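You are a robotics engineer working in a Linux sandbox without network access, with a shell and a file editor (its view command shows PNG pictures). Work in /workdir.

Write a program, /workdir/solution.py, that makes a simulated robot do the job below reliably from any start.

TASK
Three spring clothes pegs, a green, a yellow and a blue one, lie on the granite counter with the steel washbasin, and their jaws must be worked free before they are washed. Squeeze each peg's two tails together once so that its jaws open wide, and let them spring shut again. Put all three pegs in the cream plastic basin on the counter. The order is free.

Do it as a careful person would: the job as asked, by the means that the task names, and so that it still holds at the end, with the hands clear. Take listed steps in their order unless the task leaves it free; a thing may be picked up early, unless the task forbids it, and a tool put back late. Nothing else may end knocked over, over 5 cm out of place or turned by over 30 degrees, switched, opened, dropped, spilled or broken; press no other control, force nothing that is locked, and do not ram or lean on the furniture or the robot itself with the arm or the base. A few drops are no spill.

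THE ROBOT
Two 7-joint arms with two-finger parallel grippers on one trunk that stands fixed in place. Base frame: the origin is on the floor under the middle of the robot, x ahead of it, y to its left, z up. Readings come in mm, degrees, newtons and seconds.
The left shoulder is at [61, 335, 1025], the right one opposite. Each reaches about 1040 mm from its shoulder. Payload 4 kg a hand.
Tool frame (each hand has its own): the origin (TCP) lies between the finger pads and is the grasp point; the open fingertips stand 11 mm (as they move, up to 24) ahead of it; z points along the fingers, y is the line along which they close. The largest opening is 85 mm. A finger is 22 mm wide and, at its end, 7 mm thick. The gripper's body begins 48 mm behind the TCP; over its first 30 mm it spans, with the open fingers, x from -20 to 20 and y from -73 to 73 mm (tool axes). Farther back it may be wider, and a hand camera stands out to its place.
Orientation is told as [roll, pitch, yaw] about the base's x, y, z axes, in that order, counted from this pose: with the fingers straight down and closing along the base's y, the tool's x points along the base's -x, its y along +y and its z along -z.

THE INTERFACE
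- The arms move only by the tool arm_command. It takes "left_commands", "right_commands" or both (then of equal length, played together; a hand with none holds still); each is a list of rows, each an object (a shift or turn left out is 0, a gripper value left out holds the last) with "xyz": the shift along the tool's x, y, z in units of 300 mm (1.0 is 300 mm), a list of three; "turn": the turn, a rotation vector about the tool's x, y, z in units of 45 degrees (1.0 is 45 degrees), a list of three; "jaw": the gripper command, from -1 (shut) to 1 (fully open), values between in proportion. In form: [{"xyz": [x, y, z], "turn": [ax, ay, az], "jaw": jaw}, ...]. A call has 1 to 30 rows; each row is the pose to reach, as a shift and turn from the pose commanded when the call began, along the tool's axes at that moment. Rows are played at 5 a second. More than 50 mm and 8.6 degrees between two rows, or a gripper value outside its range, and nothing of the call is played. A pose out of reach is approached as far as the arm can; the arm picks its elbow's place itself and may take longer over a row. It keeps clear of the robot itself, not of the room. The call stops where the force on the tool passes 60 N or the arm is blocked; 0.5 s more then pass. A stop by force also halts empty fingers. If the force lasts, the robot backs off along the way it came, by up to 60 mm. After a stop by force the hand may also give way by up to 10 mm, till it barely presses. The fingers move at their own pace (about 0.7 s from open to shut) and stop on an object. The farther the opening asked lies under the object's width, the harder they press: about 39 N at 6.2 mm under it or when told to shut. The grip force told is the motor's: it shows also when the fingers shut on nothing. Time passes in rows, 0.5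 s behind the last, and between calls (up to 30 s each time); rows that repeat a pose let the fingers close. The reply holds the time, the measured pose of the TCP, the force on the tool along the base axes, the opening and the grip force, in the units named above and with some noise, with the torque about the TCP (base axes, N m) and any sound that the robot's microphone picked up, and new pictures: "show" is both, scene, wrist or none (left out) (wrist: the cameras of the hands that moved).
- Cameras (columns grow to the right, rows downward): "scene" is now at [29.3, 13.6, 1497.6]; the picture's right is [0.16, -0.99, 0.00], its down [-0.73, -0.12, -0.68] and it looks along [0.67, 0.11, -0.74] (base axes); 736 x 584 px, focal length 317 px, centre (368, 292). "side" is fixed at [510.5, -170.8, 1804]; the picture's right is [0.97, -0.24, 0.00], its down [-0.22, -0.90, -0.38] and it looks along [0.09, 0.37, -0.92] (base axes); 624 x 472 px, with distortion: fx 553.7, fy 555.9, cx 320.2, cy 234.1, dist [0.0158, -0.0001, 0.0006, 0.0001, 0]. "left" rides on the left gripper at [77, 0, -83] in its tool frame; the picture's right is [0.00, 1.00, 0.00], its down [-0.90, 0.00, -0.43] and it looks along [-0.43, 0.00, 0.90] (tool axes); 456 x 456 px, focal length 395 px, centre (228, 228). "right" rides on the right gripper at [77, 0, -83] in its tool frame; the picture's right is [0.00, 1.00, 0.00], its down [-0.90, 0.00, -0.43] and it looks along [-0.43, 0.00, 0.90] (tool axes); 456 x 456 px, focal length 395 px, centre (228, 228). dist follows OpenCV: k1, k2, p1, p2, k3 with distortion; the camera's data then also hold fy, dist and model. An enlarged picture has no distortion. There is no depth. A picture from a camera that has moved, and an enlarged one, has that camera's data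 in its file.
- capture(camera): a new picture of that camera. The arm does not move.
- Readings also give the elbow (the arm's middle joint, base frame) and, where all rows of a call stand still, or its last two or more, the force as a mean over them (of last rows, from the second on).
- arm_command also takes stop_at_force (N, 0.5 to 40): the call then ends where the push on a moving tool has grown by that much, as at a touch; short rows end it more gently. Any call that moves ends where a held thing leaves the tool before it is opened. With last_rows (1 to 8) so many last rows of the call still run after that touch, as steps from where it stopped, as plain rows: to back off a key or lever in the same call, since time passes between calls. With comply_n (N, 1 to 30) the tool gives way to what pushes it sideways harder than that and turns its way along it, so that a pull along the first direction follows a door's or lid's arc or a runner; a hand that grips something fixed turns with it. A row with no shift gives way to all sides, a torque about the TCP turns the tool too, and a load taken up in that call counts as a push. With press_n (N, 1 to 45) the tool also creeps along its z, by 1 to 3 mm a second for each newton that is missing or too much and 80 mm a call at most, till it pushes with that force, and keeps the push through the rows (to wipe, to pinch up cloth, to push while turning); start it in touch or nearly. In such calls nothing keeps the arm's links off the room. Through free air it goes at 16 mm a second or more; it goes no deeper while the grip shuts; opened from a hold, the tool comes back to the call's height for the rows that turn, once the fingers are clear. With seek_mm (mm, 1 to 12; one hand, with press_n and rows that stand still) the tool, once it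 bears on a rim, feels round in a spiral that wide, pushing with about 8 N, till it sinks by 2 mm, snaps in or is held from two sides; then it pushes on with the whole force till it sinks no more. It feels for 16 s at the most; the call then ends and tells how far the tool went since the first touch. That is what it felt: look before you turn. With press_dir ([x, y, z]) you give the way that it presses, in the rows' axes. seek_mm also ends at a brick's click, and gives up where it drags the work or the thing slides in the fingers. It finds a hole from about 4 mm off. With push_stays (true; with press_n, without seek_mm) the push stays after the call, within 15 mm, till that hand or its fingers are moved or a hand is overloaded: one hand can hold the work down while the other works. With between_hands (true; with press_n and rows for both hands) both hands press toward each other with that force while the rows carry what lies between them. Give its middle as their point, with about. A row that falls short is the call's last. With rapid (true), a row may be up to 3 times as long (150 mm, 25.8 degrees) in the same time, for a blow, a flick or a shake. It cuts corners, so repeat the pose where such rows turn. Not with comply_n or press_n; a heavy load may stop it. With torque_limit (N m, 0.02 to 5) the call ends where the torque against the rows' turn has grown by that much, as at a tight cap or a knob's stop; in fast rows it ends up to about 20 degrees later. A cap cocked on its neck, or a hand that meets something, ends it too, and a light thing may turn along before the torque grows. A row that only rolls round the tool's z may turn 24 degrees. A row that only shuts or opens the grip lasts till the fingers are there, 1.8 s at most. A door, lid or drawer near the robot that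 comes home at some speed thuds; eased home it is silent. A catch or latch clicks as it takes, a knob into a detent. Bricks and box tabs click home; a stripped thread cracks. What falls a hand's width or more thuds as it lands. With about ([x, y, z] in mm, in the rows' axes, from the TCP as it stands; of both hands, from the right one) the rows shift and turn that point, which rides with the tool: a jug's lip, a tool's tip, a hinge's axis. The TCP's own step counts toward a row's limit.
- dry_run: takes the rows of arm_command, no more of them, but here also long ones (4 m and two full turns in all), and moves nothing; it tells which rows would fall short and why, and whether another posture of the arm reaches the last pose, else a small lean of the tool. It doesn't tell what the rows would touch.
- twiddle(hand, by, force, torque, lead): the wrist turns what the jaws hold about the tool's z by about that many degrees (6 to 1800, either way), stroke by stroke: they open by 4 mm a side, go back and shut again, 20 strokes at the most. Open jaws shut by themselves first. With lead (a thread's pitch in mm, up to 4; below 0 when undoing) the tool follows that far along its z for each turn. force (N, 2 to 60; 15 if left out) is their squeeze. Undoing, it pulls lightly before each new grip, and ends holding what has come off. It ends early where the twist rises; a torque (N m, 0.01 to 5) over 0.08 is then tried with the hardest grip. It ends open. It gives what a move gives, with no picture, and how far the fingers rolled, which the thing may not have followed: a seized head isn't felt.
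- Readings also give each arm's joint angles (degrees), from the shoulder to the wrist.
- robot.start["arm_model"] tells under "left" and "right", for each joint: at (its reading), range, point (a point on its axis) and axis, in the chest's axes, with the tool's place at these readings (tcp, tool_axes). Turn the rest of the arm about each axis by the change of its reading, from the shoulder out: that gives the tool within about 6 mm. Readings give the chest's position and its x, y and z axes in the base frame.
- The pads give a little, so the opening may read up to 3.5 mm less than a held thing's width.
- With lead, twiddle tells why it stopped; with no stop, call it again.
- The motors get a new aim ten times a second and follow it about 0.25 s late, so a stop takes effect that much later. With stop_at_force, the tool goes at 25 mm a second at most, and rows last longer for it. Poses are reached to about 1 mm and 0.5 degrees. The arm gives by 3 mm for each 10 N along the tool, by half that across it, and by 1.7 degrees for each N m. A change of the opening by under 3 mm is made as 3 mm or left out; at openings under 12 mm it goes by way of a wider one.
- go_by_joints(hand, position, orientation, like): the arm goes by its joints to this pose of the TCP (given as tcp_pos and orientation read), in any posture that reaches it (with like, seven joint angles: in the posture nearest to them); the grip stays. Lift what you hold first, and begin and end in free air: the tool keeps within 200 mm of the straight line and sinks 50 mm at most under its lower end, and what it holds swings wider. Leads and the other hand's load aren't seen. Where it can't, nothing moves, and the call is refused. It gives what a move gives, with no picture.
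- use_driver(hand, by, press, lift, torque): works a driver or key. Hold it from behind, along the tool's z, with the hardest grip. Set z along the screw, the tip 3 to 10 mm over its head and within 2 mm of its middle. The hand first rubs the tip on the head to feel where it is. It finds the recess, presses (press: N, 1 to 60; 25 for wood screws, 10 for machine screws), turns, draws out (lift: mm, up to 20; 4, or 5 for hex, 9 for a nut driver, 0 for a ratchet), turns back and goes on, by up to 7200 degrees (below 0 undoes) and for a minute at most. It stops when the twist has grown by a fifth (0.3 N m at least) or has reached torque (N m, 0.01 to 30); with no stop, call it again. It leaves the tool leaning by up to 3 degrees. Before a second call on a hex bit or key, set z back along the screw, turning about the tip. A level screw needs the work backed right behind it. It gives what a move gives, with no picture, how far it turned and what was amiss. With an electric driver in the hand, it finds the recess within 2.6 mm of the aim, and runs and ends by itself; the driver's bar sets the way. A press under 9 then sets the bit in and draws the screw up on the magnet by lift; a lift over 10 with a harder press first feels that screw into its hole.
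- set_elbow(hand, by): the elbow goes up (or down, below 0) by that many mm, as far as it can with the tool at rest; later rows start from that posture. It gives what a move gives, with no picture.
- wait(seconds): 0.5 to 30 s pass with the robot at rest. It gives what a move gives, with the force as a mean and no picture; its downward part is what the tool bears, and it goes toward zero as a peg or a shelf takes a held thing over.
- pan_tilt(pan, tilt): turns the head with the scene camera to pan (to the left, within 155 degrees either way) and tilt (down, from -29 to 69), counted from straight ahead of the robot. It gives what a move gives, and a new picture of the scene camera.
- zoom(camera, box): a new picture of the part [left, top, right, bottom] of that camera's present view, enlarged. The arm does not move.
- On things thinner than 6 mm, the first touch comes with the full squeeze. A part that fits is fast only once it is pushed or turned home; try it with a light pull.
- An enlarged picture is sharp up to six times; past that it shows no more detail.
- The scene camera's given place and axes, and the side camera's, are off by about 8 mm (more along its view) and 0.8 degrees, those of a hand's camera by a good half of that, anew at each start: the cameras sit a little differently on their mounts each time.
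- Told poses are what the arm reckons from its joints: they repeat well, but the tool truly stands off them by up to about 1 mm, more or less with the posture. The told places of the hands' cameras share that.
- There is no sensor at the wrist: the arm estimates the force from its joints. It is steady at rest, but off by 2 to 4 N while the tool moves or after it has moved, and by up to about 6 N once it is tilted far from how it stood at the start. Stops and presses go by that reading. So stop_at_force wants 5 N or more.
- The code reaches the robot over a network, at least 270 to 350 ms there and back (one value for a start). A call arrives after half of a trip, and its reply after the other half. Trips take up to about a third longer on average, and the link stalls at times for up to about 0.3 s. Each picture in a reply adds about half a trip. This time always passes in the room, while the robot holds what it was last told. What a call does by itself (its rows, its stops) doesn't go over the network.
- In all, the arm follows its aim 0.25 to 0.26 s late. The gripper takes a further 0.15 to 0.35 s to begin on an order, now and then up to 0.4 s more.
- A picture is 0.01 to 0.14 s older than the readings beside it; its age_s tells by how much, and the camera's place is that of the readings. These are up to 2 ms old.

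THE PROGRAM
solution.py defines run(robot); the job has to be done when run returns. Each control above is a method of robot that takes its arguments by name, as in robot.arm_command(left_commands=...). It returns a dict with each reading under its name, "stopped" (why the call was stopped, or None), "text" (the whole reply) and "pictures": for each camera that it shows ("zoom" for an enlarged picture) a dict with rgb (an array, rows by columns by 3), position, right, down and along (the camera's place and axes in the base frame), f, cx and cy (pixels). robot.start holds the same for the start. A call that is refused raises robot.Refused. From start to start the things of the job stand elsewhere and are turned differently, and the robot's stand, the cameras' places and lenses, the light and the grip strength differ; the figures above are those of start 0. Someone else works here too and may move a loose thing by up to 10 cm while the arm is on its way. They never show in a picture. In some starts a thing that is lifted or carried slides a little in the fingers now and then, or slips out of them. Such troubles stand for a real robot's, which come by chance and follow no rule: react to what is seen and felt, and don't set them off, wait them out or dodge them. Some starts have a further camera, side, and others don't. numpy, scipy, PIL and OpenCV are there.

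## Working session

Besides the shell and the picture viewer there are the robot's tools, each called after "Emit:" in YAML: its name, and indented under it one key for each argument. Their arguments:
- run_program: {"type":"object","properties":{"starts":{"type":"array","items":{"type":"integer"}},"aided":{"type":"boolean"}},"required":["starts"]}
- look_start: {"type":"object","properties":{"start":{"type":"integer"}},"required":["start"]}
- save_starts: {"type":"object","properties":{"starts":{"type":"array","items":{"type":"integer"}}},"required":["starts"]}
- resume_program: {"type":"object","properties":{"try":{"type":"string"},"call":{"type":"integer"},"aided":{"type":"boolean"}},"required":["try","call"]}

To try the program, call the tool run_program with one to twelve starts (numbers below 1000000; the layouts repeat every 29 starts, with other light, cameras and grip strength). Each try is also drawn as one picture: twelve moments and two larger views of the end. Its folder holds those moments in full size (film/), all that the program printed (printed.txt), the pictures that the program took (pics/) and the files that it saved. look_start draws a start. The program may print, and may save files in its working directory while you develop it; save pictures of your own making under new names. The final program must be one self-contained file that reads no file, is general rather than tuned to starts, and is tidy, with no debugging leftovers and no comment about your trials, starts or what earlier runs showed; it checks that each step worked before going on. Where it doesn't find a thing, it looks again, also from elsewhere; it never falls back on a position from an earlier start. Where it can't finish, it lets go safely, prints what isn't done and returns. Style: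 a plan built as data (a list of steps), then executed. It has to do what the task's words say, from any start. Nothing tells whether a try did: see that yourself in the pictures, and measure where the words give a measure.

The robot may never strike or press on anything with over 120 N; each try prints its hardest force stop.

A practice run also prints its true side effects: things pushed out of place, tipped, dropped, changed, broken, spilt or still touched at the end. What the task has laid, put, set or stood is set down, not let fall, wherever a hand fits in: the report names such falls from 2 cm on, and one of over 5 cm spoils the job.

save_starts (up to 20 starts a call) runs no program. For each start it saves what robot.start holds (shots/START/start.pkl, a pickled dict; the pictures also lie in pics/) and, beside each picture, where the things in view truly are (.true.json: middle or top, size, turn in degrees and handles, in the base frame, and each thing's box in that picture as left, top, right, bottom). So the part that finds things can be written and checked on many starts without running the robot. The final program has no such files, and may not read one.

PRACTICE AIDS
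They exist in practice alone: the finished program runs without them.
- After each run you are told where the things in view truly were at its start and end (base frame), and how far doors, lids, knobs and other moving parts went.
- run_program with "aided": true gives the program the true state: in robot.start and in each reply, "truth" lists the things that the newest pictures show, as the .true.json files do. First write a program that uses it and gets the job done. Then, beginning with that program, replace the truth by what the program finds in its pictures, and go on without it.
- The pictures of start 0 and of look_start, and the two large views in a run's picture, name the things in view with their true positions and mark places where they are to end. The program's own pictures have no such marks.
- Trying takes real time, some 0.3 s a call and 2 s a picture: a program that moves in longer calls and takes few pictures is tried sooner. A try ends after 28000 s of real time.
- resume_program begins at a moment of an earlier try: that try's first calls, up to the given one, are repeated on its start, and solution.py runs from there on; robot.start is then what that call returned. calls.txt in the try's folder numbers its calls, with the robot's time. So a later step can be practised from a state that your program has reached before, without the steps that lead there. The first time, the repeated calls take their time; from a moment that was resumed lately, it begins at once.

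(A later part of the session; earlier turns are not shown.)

```bash
cd /workdir; mkdir -p v; python3 -c "
import pickle,numpy as np,cv2
for g in range(0,20,6):
    ims=[]
    for s in range(g,min(g+6,20)):
        d=pickle.load(open(f'shots/{s}/start.pkl','rb'))
        im=d['pictures']['scene']['rgb'].copy()
        im=cv2.resize(im,(660,524),interpolation=cv2.INTER_AREA)
        cv2.putText(im,str(s),(10,30),0,1,(255,0,0),2)
        ims.append(im)
    while len(ims)<6: ims.append(ims[0]*0)
    cv2.imwrite(f'v/sc{g}.png',np.vstack([np.hstack(ims[:3]),np.hstack(ims[3:])])[:,:,::-1])
"
```

```text
(no output)
```

View /workdir/v/sc0.png

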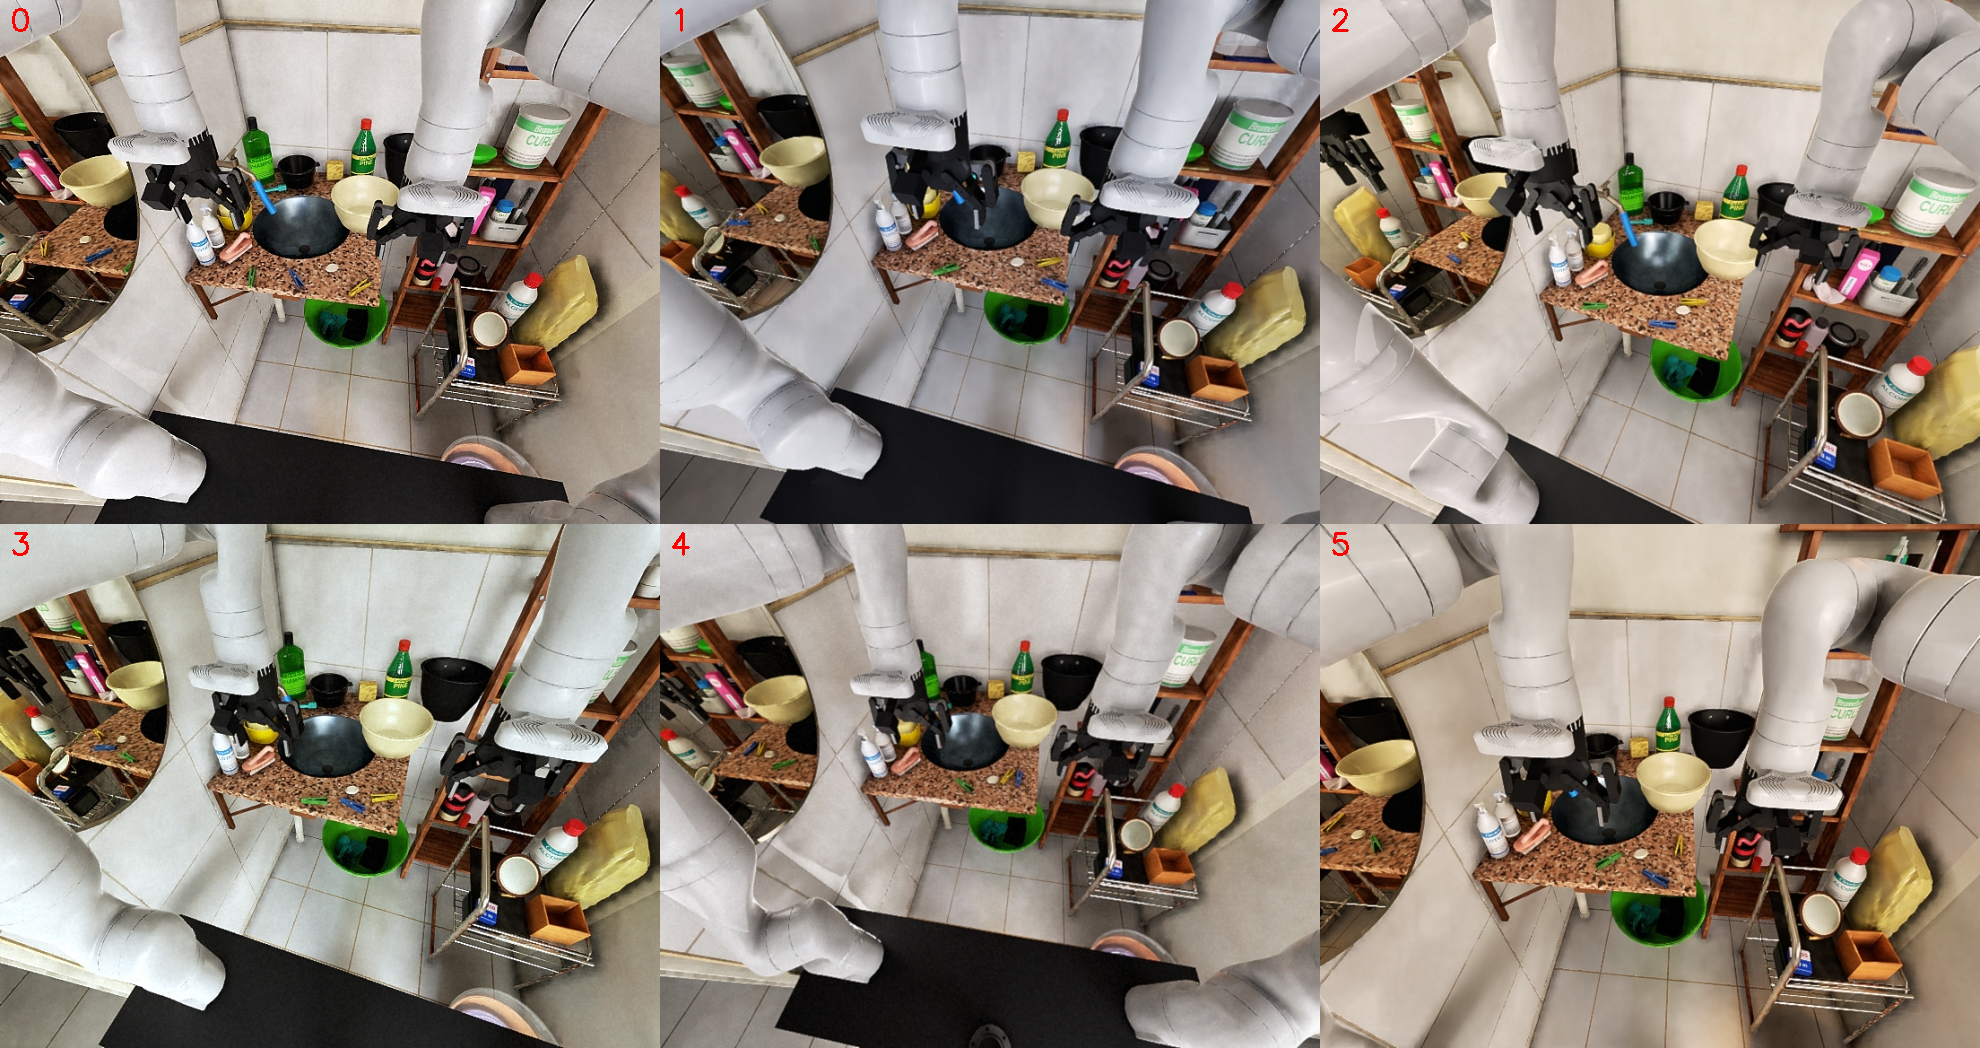

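View /workdir/v/sc6.png

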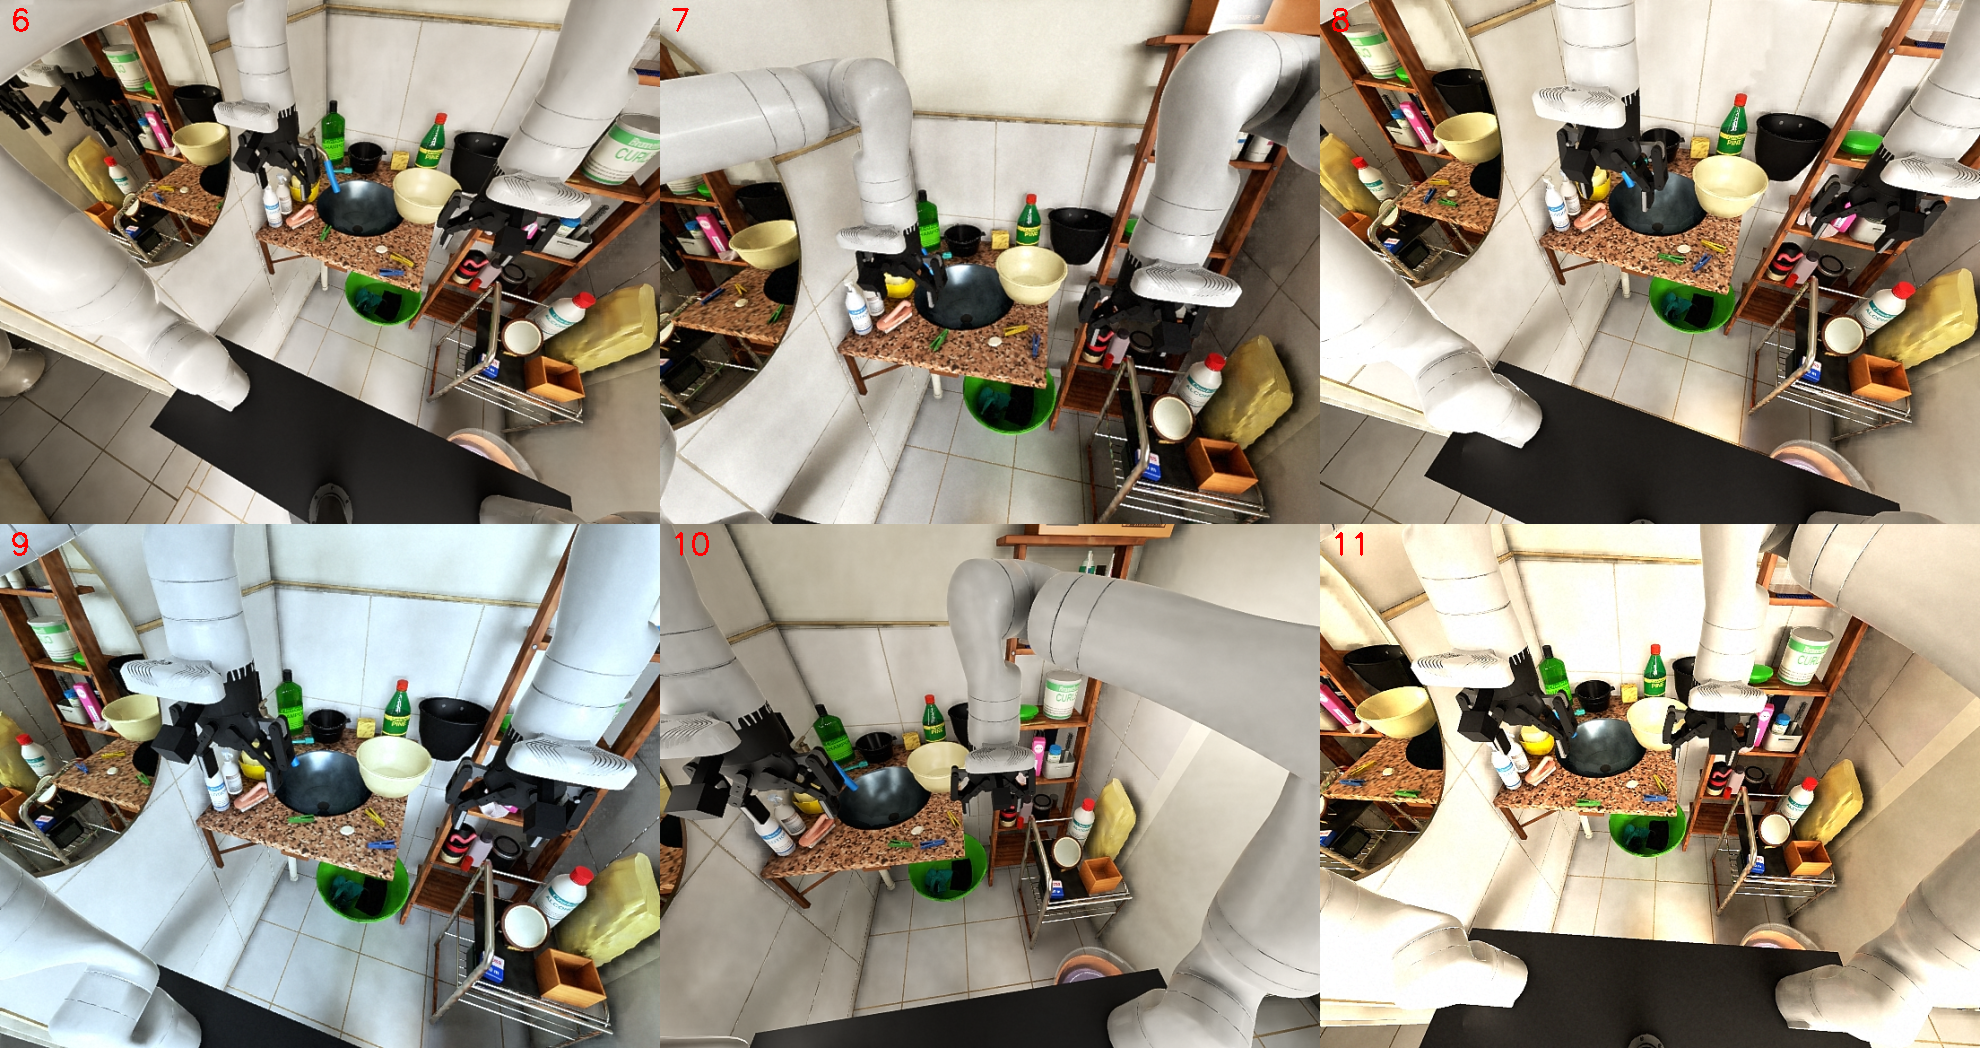

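```bash
cd /workdir; mkdir -p dev; cat > dev/lib.py <<'EOF'
import math, pickle
import numpy as np, cv2
from scipy.spatial.transform import Rotation as Rot

R0 = np.diag([-1.0, 1.0, -1.0])

def rot_of(rpy):
    return Rot.from_euler('xyz', rpy, degrees=True).as_matrix() @ R0

def tool_rot(yaw, pitch=0.0, roll=0.0):
    return rot_of([roll, pitch, yaw])

class Arm:
    def __init__(self, robot, hand):
        self.robot, self.hand = robot, hand
        self.take(robot.start)
        self.cp, self.cR = self.p.copy(), self.R.copy()
    def take(self, r):
        h = self.hand
        self.last = r
        self.p = np.array(r[h + '_tcp_pos'], float)
        self.R = rot_of(r[h + '_orientation'])
        self.w = r[h + '_gripper_width']
        self.q = r[h + '_joint angles']
    def rows(self, poses, jaw=None):
        out = []
        for p, R in poses:
            row = {'xyz': list(self.cR.T @ (p - self.cp) / 300), 'turn': list(Rot.from_matrix(self.cR.T @ R).as_rotvec(degrees=True) / 45)}
            if jaw is not None: row['jaw'] = jaw / 42.5 - 1
            out.append(row)
        return out
    def play(self, poses, jaw=None, **kw):
        r = self.robot.arm_command(**{self.hand + '_commands': self.rows(poses, jaw)}, **kw)
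        self.take(r)
        if r['stopped']:
            print('STOP', r['stopped'])
            self.cp, self.cR = self.p.copy(), self.R.copy()
        else:
            self.cp, self.cR = poses[-1][0].copy(), poses[-1][1].copy()
        return r
    def move(self, p, R=None, jaw=None, step=35, dstep=7, hold=1, rv=None, **kw):
        p = np.array(p, float)
        R = self.cR if R is None else R
        if rv is None:
            rv = Rot.from_matrix(R @ self.cR.T).as_rotvec()
        n = max(1, math.ceil(np.linalg.norm(p - self.cp) / step), math.ceil(np.degrees(np.linalg.norm(rv)) / dstep))
        poses = [(self.cp + (p - self.cp) * k / n, Rot.from_rotvec(rv * k / n).as_matrix() @ self.cR) for k in range(1, n + 1)]
        poses += [poses[-1]] * hold
        while poses:
            part, poses = poses[:22], poses[22:]
            k = dict(kw)
            if poses: k.pop('show', None)
            r = self.play(part, jaw, **k)
            if r['stopped']: break
        return r
    def tell(self, tag=''):
        r, h = self.last, self.hand
        print(tag, 't', r['time_s'], 'p', self.p, 'err', np.round(self.p - self.cp, 1), 'o', r[h + '_orientation'], 'w', self.w, 'gf', r[h + '_grasp_force'], 'F', r[h + '_wrist_force'], 'q', self.q, 'el', r[h + '_elbow'])
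EOF
cat > dev/e1.py <<'EOF'

def run(robot):
    np.set_printoptions(suppress=True, precision=1)
    print(robot.start['truth'])
    A = Arm(robot, 'right')
    peg = np.array([511.5, 1.0, 866])
    # camera straight above the peg
    R = tool_rot(0, 25.5)
    cam = R @ np.array([77, 0, -83.])
    r = A.move(peg + [0, 0, 200] - cam, R, show='wrist'); A.tell('above')
    print(r['text'])
    r = robot.zoom(camera='right', box=[138, 138, 318, 318])
    print({k: v for k, v in r['pictures']['zoom'].items() if k != 'rgb'}, r['pictures']['zoom']['rgb'].shape, r['time_s'])
    r = robot.zoom(camera='right', box=[190, 190, 266, 266])
    print({k: v for k, v in r['pictures']['zoom'].items() if k != 'rgb'}, r['pictures']['zoom']['rgb'].shape, r['time_s'])
    R = tool_rot(0, 0)
    r = A.move(peg + [0, 0, 60], R, show='wrist'); A.tell('low')
    r = robot.zoom(camera='right', box=[118, 150, 338, 370])
    r = A.move(peg + [0, 0, 60], R, jaw=0, hold=5, show='both'); A.tell('shut')
    r = robot.zoom(camera='scene', box=[340, 200, 470, 340])
    r = robot.zoom(camera='side', box=[200, 150, 450, 400])
EOF
cat dev/lib.py dev/e1.py > solution.py
```

```text
(no output)
```

Emit:
run_program:
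  starts: [0]
  aided: true

```text
start 0: the program crashed; ended at 4 s after 2 calls; force stops 0; side effects: none; picture: runs/002_start0/film.png
truly, at the start (base frame, mm): clothes peg jaw middle [503.0, 311.0, 866.0], turned to -0.0 degrees (shut 0.0, open 17.0); clothes peg middle [506.0, 302.0, 866.0], turned -167.0 degrees; small basin middle [815.0, 12.0, 913.0], turned -90.0 degrees; clothes peg jaw middle [514.0, 5.0, 866.0], turned to -0.0 degrees (shut 0.0, open 17.0); clothes peg middle [509.0, -3.0, 866.0], turned 137.0 degrees; clothes peg jaw middle [522.0, 179.0, 866.0], turned to -0.0 degrees (shut 0.0, open 17.0); clothes peg middle [515.0, 186.0, 866.0], turned 40.0 degrees; body lotion pump middle [547.0, 456.0, 1030.0], slid to -0.0 (shut 0.0, open 13.0); hand wash pump middle [625.0, 459.0, 1000.0], slid to -0.0 (shut 0.0, open 13.0); body lotion bottle middle [550.0, 460.0, 933.0], turned -40.0 degrees; soap sliver middle [575.0, 87.0, 863.0], turned -60.0 degrees; nail brush middle [597.0, 384.0, 888.0], turned -28.0 degrees; hand wash bottle middle [625.0, 462.0, 918.0], turned -10.0 degrees
truly, at the end (base frame, mm): clothes peg jaw middle [503.0, 311.0, 866.0], turned to -0.0 degrees (shut 0.0, open 17.0); clothes peg middle [506.0, 302.0, 866.0], turned -167.0 degrees; small basin middle [815.0, 12.0, 913.0], turned -90.0 degrees; clothes peg jaw middle [514.0, 5.0, 866.0], turned to -0.0 degrees (shut 0.0, open 17.0); clothes peg middle [509.0, -3.0, 866.0], turned 137.0 degrees; clothes peg jaw middle [522.0, 179.0, 866.0], turned to -0.0 degrees (shut 0.0, open 17.0); clothes peg middle [515.0, 186.0, 866.0], turned 40.0 degrees; soap sliver middle [575.0, 87.0, 863.0], turned -60.0 degrees; body lotion pump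 middle [547.0, 456.0, 1030.0], slid to -0.0 (shut 0.0, open 13.0); hand wash pump middle [625.0, 459.0, 1000.0], slid to -0.0 (shut 0.0, open 13.0); body lotion bottle middle [550.0, 460.0, 933.0], turned -40.0 degrees; nail brush middle [597.0, 384.0, 888.0], turned -28.0 degrees; hand wash bottle middle [625.0, 462.0, 918.0], turned -10.0 degrees
truly, parts that move: clothes peg jaw turns from 0 (shut) to 17 (open) degrees: -0 at the start, -0 to -0 on the way, -0 at the end; clothes peg jaw turns from 0 (shut) to 17 (open) degrees: -0 at the start, -0 to -0 on the way, -0 at the end; clothes peg jaw turns from 0 (shut) to 17 (open) degrees: -0 at the start, -0 to -0 on the way, -0 at the end; body lotion pump slides from 0 (shut) to 13 (open) mm: -0 at the start, -0 to -0 on the way, -0 at the end; hand wash pump slides from 0 (shut) to 13 (open) mm: -0 at the start, -0 to -0 on the way, -0 at the end
: 'slides', 'axis': [0.0, 0.0, -1.0], 'now': -0.0, 'shut_open': [0.0, 13.0]}, {'name': 'hand wash pump', 'centre': [625.0, 459.0, 1000.0], 'handles': [[625.0, 462.0, 1008.0]], 'moves': 'slides', 'axis': [0.0, 0.0, -1.0], 'now': -0.0, 'shut_open': [0.0, 13.0]}, {'name': 'body lotion bottle', 'centre': [550.0, 460.0, 933.0], 'size': [46.0, 46.0, 147.0], 'yaw': -40.0, 'tilt': 0, 'foot_top_z': [860.0, 1007.0]}, {'name': 'soap sliver', 'centre': [575.0, 87.0, 863.0], 'size': [40.0, 32.0, 7.0], 'yaw': -60.0, 'tilt': 0, 'foot_top_z': [860.0, 867.0]}, {'name': 'nail brush', 'centre': [597.0, 384.0, 888.0], 'size': [114.0, 48.0, 57.0], 'yaw': -28.0, 'tilt': 0, 'foot_top_z': [860.0, 917.0]}, {'name': 'hand wash bottle', 'centre': [625.0, 462.0, 918.0], 'size': [48.0, 48.0, 117.0], 'yaw': -10.0, 'tilt': 0, 'foot_top_z': [860.0, 977.0]}]
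above t 2.8 p [539.5  -1.6 961.8] err [-5.8 -2.6  3.9] o [0.1, 24.5, 0.1] w 85.1 gf 0.1 F [0.0, 1.1, -0.9] q [25.9, 64.9, -16.6, 19.1, 1.0, 117.3, 144.7] el [405.0, -169.0, 1205.3]
time_s: 2.8
left_tcp_pos: [375.2, 265.9, 1185.6]
left_orientation: [0.0, 0.0, 0.0]
left_wrist_force: [0.1, 1.4, -0.2]
left_moment: [-0.1, 0.05, -0.18]
left_gripper_width: 85.1
left_grasp_force: 0.0
left_joint angles: [10.5, 1.6, -0.8, 79.4, 0.0, 99.1, 168.7]
left_elbow: [72.0, 332.8, 1445.1]
right_tcp_pos: [539.5, -1.6, 961.8]
right_orientation: [0.1, 24.5, 0.1]
right_wrist_force: [0.0, 1.1, -0.9]
right_moment: [-0.31, 0.07, 0.06]
right_gripper_width: 85.1
right_grasp_force: 0.1
right_joint angles: [25.9, 64.9, -16.6, 19.1, 1.0, 117.3, 144.7]
right_elbow: [405.0, -169.0, 1205.3]
right hand out of reach, approached as far as the arm can: row 8 (row 8: joint 6 at its end (1 is at the shoulder); short by 8.0 mm and 1.0 degrees)
right joints allow a turn about the tool's z of: [320.0, -30.0]
chest position: [-0.0, 0.0, 1024.8]
chest axes: [[1.0, 0.0, 0.0], [0.0, 1.0, 0.0], [0.0, 0.0, 1.0]]
head pan, tilt: [9.1, 47.5]
Traceback (most recent call last):
  File "solution.py", line 71, in run
    print({k: v for k, v in r['pictures']['zoom'].items() if k != 'rgb'}, r['pictures']['zoom']['rgb'].shape, r['time_s'])
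                                                                                                              ~^^^^^^^^^^
KeyError: 'time_s'
```

```bash
cd /workdir; ls -R runs/002_start0; cat runs/002_start0/calls.txt; cat runs/002_start0/pics/*zoom*.json
```

```text
runs/002_start0:
calls.txt
film
film.png
pics
printed.txt
solution.py

runs/002_start0/film:
00_0s.png
01_0s.png
02_0s.png
03_0s.png
04_0s.png
05_0s.png
06_4s.png
07_4s.png
08_4s.png
09_4s.png
10_4s.png
11_4s.png

runs/002_start0/pics:
000_left.json
000_left.png
000_right.json
000_right.png
000_scene.json
000_scene.png
000_side.json
000_side.png
001_right.json
001_right.png
002_zoom.json
002_zoom.png
1 2.8 s arm_command
2 3.2 s zoom
{"position": [503.9, -1.4, 1070.7], "right": [-0.0006, 1.0, 0.0025], "down": [0.9998, 0.0006, 0.0198], "along": [0.0198, 0.0025, -0.9998], "f": 1001.0, "cx": 228.0, "cy": 228.0, "age_s": 0.035}
```

```bash
cd /workdir; cat > dev/mont.py <<'EOF'
import sys, cv2, numpy as np
# usage: mont.py out cols size files...
out, cols, size = sys.argv[1], int(sys.argv[2]), int(sys.argv[3])
ims=[]
for f in sys.argv[4:]:
    im=cv2.imread(f)
    s=size/max(im.shape[:2])
    im=cv2.resize(im,None,fx=s,fy=s,interpolation=cv2.INTER_AREA if s<1 else cv2.INTER_CUBIC)
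    c=np.zeros((size,size,3),np.uint8); c[:im.shape[0],:im.shape[1]]=im[:size,:size]
    parts=f.split('/')
    lab=(parts[1] if len(parts)>2 else '')+' '+parts[-1][:-4]
    cv2.putText(c,lab,(3,13),0,0.42,(0,0,0),3); cv2.putText(c,lab,(3,13),0,0.42,(255,255,255),1)
    ims.append(c)
while len(ims)%cols: ims.append(ims[0]*0)
cv2.imwrite(out,np.vstack([np.hstack(ims[i:i+cols]) for i in range(0,len(ims),cols)]))
EOF
python3 dev/mont.py v/a.png 2 600 runs/002_start0/pics/001_right.png runs/002_start0/pics/002_zoom.png
```

```text
(no output)
```

View /workdir/v/a.png

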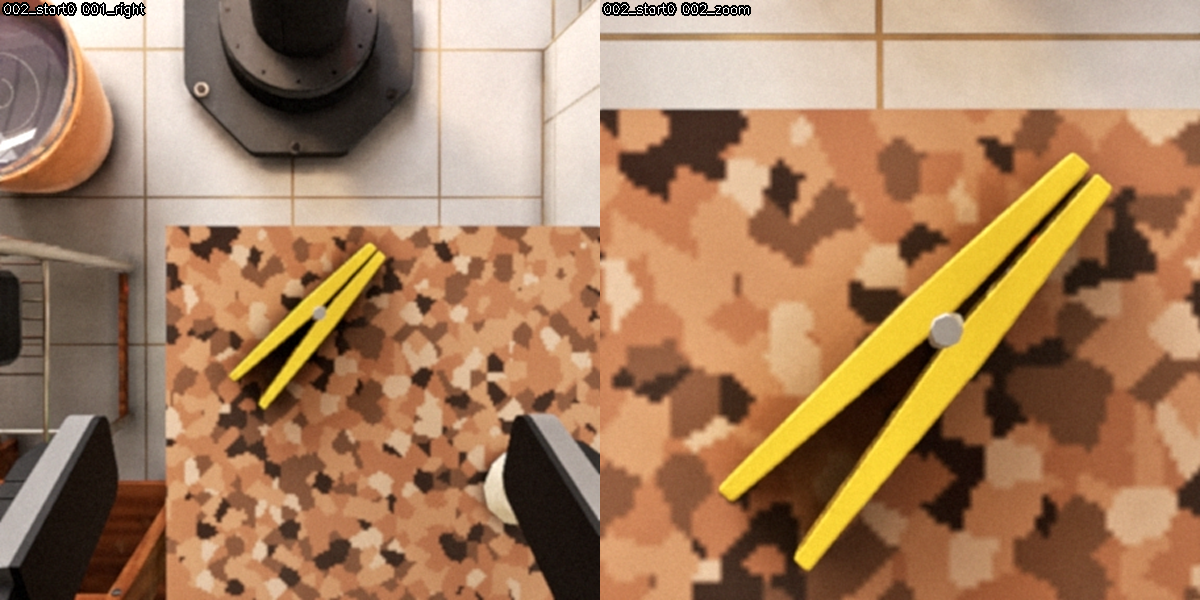

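```bash
cd /workdir; cat > dev/util.py <<'EOF'
import json, cv2, numpy as np
def load(path):
    if path.endswith('.png'): path=path[:-4]
    p=json.load(open(path+'.json'))
    for k in ('position','right','down','along'): p[k]=np.array(p[k],float)
    p['rgb']=cv2.imread(path+'.png')[:,:,::-1].copy()
    return p
def proj(p,P):
    d=np.asarray(P,float)-p['position']
    z=d@p['along']
    return np.stack([p['cx']+p['f']*(d@p['right'])/z, p['cy']+p.get('fy',p['f'])*(d@p['down'])/z],-1)
def rect(p,c,ang,z,half,res):
    u=np.array([np.cos(ang),np.sin(ang),0]); v=np.array([-np.sin(ang),np.cos(ang),0])
    a=np.arange(-half[0],half[0],res)+res/2; b=np.arange(-half[1],half[1],res)+res/2
    P=np.array([c[0],c[1],z])+a[None,:,None]*u-b[:,None,None]*v
    m=proj(p,P).astype(np.float32)-0.5
    return cv2.remap(p['rgb'],m[...,0],m[...,1],cv2.INTER_CUBIC)
EOF
python3 - <<'EOF'
import sys; sys.path.insert(0,'dev')
from util import *
p=load('runs/002_start0/pics/002_zoom')
def back(p,u,v,z):
    d=p['along']+p['right']*(u-p['cx'])/p['f']+p['down']*(v-p['cy'])/p['f']
    return p['position']+d*(z-p['position'][2])/d[2]
k=456/600
piv=back(p,346*k,330*k,871); j=back(p,493*k,175*k,871); t=back(p,165*k,528*k,871)
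print(piv,j,t); ang=np.arctan2(*(j-t)[1::-1]); print(np.degrees(ang))
im=rect(p,piv,ang,871,(46,15),0.05)
for x in range(-45,46,5):
    X=int((x+46)/0.05); cv2.line(im,(X,0),(X,599),(0,0,255),1); cv2.putText(im,str(x),(X+2,15),0,0.6,(255,255,255),2)
for y in range(-15,16,5):
    Y=int((15-y)/0.05); cv2.line(im,(0,Y),(1839,Y),(0,0,255),1)
cv2.imwrite('v/a.png',im[:,:,::-1])
im=rect(p,piv,ang,871,(46,15),0.05).astype(int)
m=(im[...,1]-im[...,2]>110)
for x in list(np.arange(-42,-36,0.5))+list(np.arange(-36,30,3))+list(np.arange(29,35,0.5)):
    col=m[:,int((x+46)/0.05)].astype(int); e=np.nonzero(np.diff(col))[0]
    print(x,np.round(15-(e+1)*0.05,2))
EOF
```

```text
[512.40385535   6.08204063 871.        ] [488.90742747  28.31160672 871.        ] [542.55920464 -21.41623978 871.        ]
137.17370486511726
-42.0 []
-41.5 []
-41.0 [ 8.8   6.3  -6.8  -9.35]
-40.5 [ 8.95  6.1  -6.55 -9.55]
-40.0 [ 9.    6.05 -6.4  -9.55]
-39.5 [ 9.   6.  -6.3 -9.5]
-39.0 [ 9.    5.9  -6.3  -9.45]
-38.5 [ 9.    5.85 -6.3  -9.4 ]
-38.0 [ 8.95  5.75 -6.2  -9.4 ]
-37.5 [ 8.95  5.7  -6.05 -9.35]
-37.0 [ 8.95  5.6  -6.05 -9.3 ]
-36.5 [ 8.9   5.55 -6.   -9.25]
-36 [ 8.9   5.5  -5.9  -9.25]
-33 [ 8.8   5.15 -5.6  -9.1 ]
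-30 [ 8.6   4.8  -5.2  -8.95]
-27 [ 8.5   4.4  -4.8  -8.85]
-24 [ 8.35  4.1  -4.45 -8.65]
-21 [ 8.25  3.7  -4.05 -8.5 ]
-18 [ 8.15  3.35 -3.7  -8.35]
-15 [ 8.05  3.   -3.25 -8.3 ]
-12 [ 7.9   2.7  -2.9  -8.05]
-9 [ 7.75  2.3  -2.5  -7.9 ]
-6 [ 7.6   1.95 -2.15 -7.7 ]
-3 [ 7.5   1.6  -1.8  -7.55]
0 [ 7.3   2.65 -2.85 -7.4 ]
3 [ 7.15  1.3  -1.4  -7.05]
6 [ 6.9   1.15 -1.2  -6.75]
9 [ 6.6   1.15 -1.1  -6.4 ]
12 [ 6.35  1.05 -1.15 -6.1 ]
15 [ 6.05  1.1  -0.95 -5.8 ]
18 [ 5.75  1.05 -0.85 -5.4 ]
21 [ 5.5  1.1 -0.9 -5.1]
24 [ 5.15  1.   -0.8  -4.8 ]
27 [ 4.95  0.9  -0.7  -4.5 ]
29.0 [ 4.7   0.85 -0.65 -4.3 ]
29.5 [ 4.65  0.85 -0.65 -4.25]
30.0 [ 4.65  0.85 -0.7  -4.2 ]
30.5 [ 4.6   0.85 -0.7  -4.2 ]
31.0 [ 4.5   0.85 -0.7  -4.1 ]
31.5 [ 4.4   0.85 -0.7  -4.05]
32.0 [ 4.3   0.9  -0.6  -3.95]
32.5 [ 4.1   1.   -0.7  -3.85]
33.0 []
33.5 []
34.0 []
34.5 []
```

View /workdir/v/a.png

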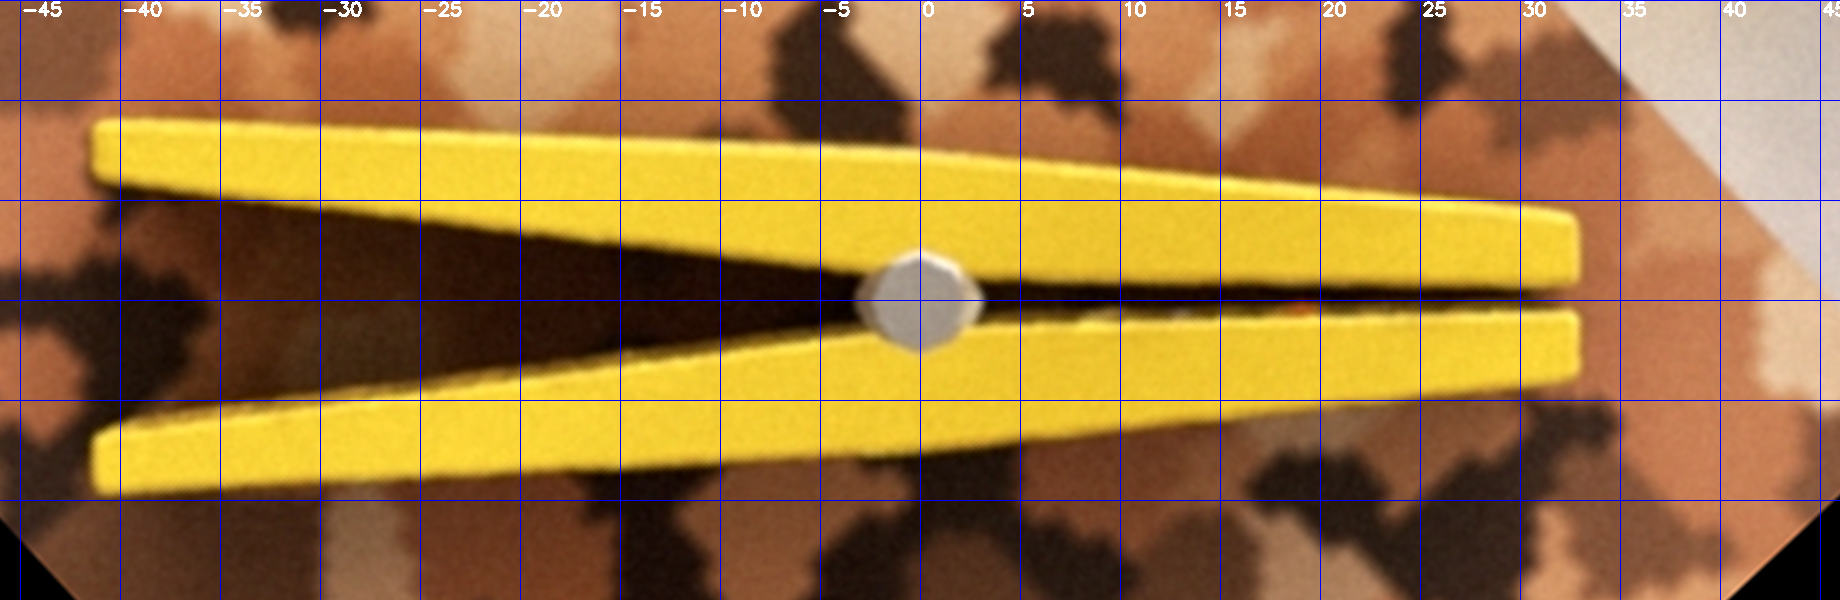

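```bash
cd /workdir; cat > dev/e2.py <<'EOF'

def rz(a): return np.array([0, 0, math.radians(a)])
def jaws(r):
    return [(t['pivot'], t['now']) for t in r.get('truth', []) if t['name'] == 'clothes peg jaw']
def run(robot):
    np.set_printoptions(suppress=True, precision=1)
    B = Arm(robot, 'right'); A = Arm(robot, 'left')
    B.move([280, -230, 1200]); B.tell('parked')
    r = A.move([420, 150, 1150], tool_rot(160), rv=rz(160)); A.tell('turned')
    r = A.move([560, 120, 1100], tool_rot(160, 25), show='both'); A.tell('view')
    r = A.move([560, 250, 1100], tool_rot(160, 25), show='wrist'); A.tell('view')
    r = A.move([700, 60, 1100], tool_rot(160, 35), show='both'); A.tell('view')
    print(r['text'])
    # touch at several openings
    A.move([520, 90, 1000], tool_rot(160, 0))
    for w in (0, 12, 20, 30, 40, 60):
        A.move([515, 95, 892], tool_rot(180, 0), jaw=w, hold=5); A.tell('pre %d' % w)
        r = A.move([515, 95, 872], step=2, stop_at_force=6); A.tell('touch %d' % w)
        print(r['text'][-600:] if w == 0 else '')
        A.move([515, 95, 895])
    # squeeze blue
    piv = np.array([521, 184, 0.]); a = math.radians(40); d = np.array([math.cos(a), math.sin(a), 0])
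    A.move([515, 95, 960], jaw=34)
    A.move(piv - 40 * d + [0, 0, 960], tool_rot(220), show='wrist'); A.tell('hover')
    A.move(piv - 40 * d + [0, 0, 886], step=15, hold=2, show='wrist'); A.tell('down')
    for w in (20, 14, 10, 6, 0):
        r = A.move(A.cp, jaw=w, hold=5, show='wrist'); A.tell('w %d' % w); print(jaws(r))
    robot.zoom(camera='left', box=[108, 120, 348, 360])
    r = A.move(A.cp, jaw=30, hold=5, show='wrist'); A.tell('open'); print(jaws(r))
    A.move(A.cp + [0, 0, 100], show='wrist')
EOF
cat dev/lib.py dev/e2.py > solution.py
```

```text
(no output)
```

Emit:
run_program:
  starts: [0]
  aided: true

```text
start 0: the program ran to its end; ended at 76 s after 36 calls; force stops 0; side effects: none; picture: runs/003_start0/film.png
truly, at the start (base frame, mm): clothes peg jaw middle [503.0, 311.0, 866.0], turned to -0.0 degrees (shut 0.0, open 17.0); clothes peg middle [506.0, 302.0, 866.0], turned -167.0 degrees; small basin middle [815.0, 12.0, 913.0], turned -90.0 degrees; clothes peg jaw middle [514.0, 5.0, 866.0], turned to -0.0 degrees (shut 0.0, open 17.0); clothes peg middle [509.0, -3.0, 866.0], turned 137.0 degrees; clothes peg jaw middle [522.0, 179.0, 866.0], turned to -0.0 degrees (shut 0.0, open 17.0); clothes peg middle [515.0, 186.0, 866.0], turned 40.0 degrees; body lotion pump middle [547.0, 456.0, 1030.0], slid to -0.0 (shut 0.0, open 13.0); hand wash pump middle [625.0, 459.0, 1000.0], slid to -0.0 (shut 0.0, open 13.0); body lotion bottle middle [550.0, 460.0, 933.0], turned -40.0 degrees; soap sliver middle [575.0, 87.0, 863.0], turned -60.0 degrees; nail brush middle [597.0, 384.0, 888.0], turned -28.0 degrees; hand wash bottle middle [625.0, 462.0, 918.0], turned -10.0 degrees
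truly, at the end (base frame, mm): clothes peg jaw middle [503.0, 311.0, 866.0], turned to -0.0 degrees (shut 0.0, open 17.0); clothes peg middle [506.0, 302.0, 866.0], turned -167.0 degrees; small basin middle [815.0, 12.0, 913.0], turned -90.0 degrees; clothes peg jaw middle [514.0, 5.0, 866.0], turned to -0.0 degrees (shut 0.0, open 17.0); clothes peg middle [509.0, -3.0, 866.0], turned 137.0 degrees; clothes peg jaw middle [523.0, 178.0, 866.0], turned to -0.0 degrees (shut 0.0, open 17.0); clothes peg middle [516.0, 185.0, 866.0], turned 40.0 degrees; soap sliver middle [575.0, 87.0, 863.0], turned -60.0 degrees; nail brush middle [597.0, 384.0, 888.0], turned -28.0 degrees; body lotion pump middle [547.0, 456.0, 1030.0], slid to -0.0 (shut 0.0, open 13.0); body lotion bottle middle [550.0, 460.0, 933.0], turned -40.0 degrees; hand wash pump middle [625.0, 459.0, 1000.0], slid to -0.0 (shut 0.0, open 13.0); hand wash bottle middle [625.0, 462.0, 918.0], turned -10.0 degrees; round soap cake middle [735.0, 436.0, 905.0], turned -90.0 degrees; soap tub middle [735.0, 436.0, 890.0], turned -90.0 degrees; washbasin tap middle [807.0, 430.0, 1071.0], turned to 0.0 degrees (shut 0.0, open 120.0)
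truly, parts that move: clothes peg jaw turns from 0 (shut) to 17 (open) degrees: -0 at the start, -0 to -0 on the way, -0 at the end; clothes peg jaw turns from 0 (shut) to 17 (open) degrees: -0 at the start, -0 to -0 on the way, -0 at the end; clothes peg jaw turns from 0 (shut) to 17 (open) degrees: -0 at the start, -0 to -0 on the way, -0 at the end; body lotion pump slides from 0 (shut) to 13 (open) mm: -0 at the start, -0 to -0 on the way, -0 at the end; hand wash pump slides from 0 (shut) to 13 (open) mm: -0 at the start, -0 to -0 on the way, -0 at the end; washbasin tap turns from 0 (shut) to 120 (open) degrees: 0 at the start, 0 to 0 on the way, 0 at the end; clothes peg jaw turns from 0 (shut) to 17 (open) degrees: 5.9 at the start, -0 to 10.9 on the way, -0 at the end; clothes peg jaw turns from 0 (shut) to 17 (open) degrees: 17 at the start, 17 to 17 on the way, 17 at the end
 58.3, -20.9] el [267.0, 198.0, 1366.0]
STOP stopped in row 10 (left hand): the force on the tool changed by as much as was asked; the commanded pose now lies on the row's line, as far along as the tool got
touch 60 t 51.3 p [514.8  94.7 878.8] err [0. 0. 0.] o [0.1, 0.1, 179.9] w 60.2 gf 0.4 F [-0.4, 2.3, 2.5] q [33.6, 36.5, 10.5, 87.6, -7.6, 56.5, -20.8] el [271.9, 195.1, 1361.9]

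hover t 56.1 p [491.6 157.7 960.6] err [ 1.2 -0.6  0.6] o [-0.1, -0.2, -139.9] w 33.9 gf 0.0 F [0.4, 0.4, -0.8] q [35.6, 26.0, 20.9, 90.4, -10.0, 65.6, -52.5] el [215.0, 225.9, 1402.0]
down t 58.5 p [490.7 157.7 886.3] err [ 0.3 -0.6  0.3] o [-0.2, -0.2, -140.0] w 33.9 gf 0.1 F [-1.2, -0.1, 0.6] q [34.4, 31.3, 19.2, 97.1, -12.3, 53.9, -50.4] el [244.8, 210.0, 1382.9]
w 20 t 61.1 p [490.7 157.7 886.5] err [ 0.3 -0.6  0.5] o [-0.1, -0.2, -140.0] w 19.8 gf 0.0 F [-1.2, -0.1, 0.6] q [34.4, 31.3, 19.2, 97.1, -12.3, 53.9, -50.4] el [244.8, 210.0, 1382.9]
[([501.0, 306.0, 865.0], -0.0), ([509.0, 4.0, 865.0], -0.0), ([521.0, 184.0, 865.0], -0.0)]
w 14 t 63.9 p [490.7 157.7 886.6] err [ 0.3 -0.6  0.6] o [-0.1, -0.2, -140.0] w 14.1 gf 9.4 F [-1.3, -0.1, 0.7] q [34.4, 31.3, 19.2, 97.1, -12.3, 53.9, -50.4] el [244.8, 210.0, 1382.9]
[([501.0, 306.0, 865.0], -0.0), ([509.0, 4.0, 865.0], -0.0), ([522.0, 184.0, 865.0], 5.9)]
STOP stopped in row 6 (left hand): the held thing left the tool; the commanded pose is now the measured one
w 10 t 66.2 p [490.7 157.7 886.6] err [0. 0. 0.] o [-0.1, -0.2, -140.0] w 11.2 gf 12.3 F [-1.2, -0.2, 1.1] q [34.4, 31.3, 19.2, 97.1, -12.3, 53.9, -50.4] el [244.8, 210.0, 1382.9]
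[([501.0, 306.0, 865.0], -0.0), ([509.0, 4.0, 865.0], -0.0), ([522.0, 184.0, 865.0], 10.9)]
w 6 t 68.4 p [490.7 157.7 886.6] err [0. 0. 0.] o [-0.1, -0.2, -140.0] w 8.0 gf 18.6 F [-1.3, -0.1, 0.6] q [34.4, 31.3, 19.2, 97.1, -12.3, 53.9, -50.4] el [244.8, 210.0, 1382.9]
[([501.0, 306.0, 865.0], -0.0), ([509.0, 4.0, 865.0], -0.0), ([523.0, 184.0, 865.0], 17.0)]
w 0 t 70.8 p [490.7 157.7 886.6] err [0. 0. 0.] o [-0.1, -0.2, -140.0] w 8.0 gf 38.1 F [-1.3, -0.1, 0.6] q [34.4, 31.3, 19.2, 97.1, -12.3, 53.9, -50.4] el [244.8, 210.0, 1382.9]
[([501.0, 306.0, 865.0], -0.0), ([509.0, 4.0, 865.0], -0.0), ([523.0, 184.0, 865.0], 17.0)]
open t 74.2 p [490.7 157.7 886.6] err [0. 0. 0.] o [-0.1, -0.2, -140.0] w 29.4 gf 0.0 F [-1.4, -0.2, 0.6] q [34.4, 31.3, 19.2, 97.1, -12.3, 53.9, -50.4] el [244.8, 210.0, 1382.9]
[([501.0, 306.0, 865.0], -0.0), ([509.0, 4.0, 865.0], -0.0), ([522.0, 184.0, 865.0], -0.0)]
```

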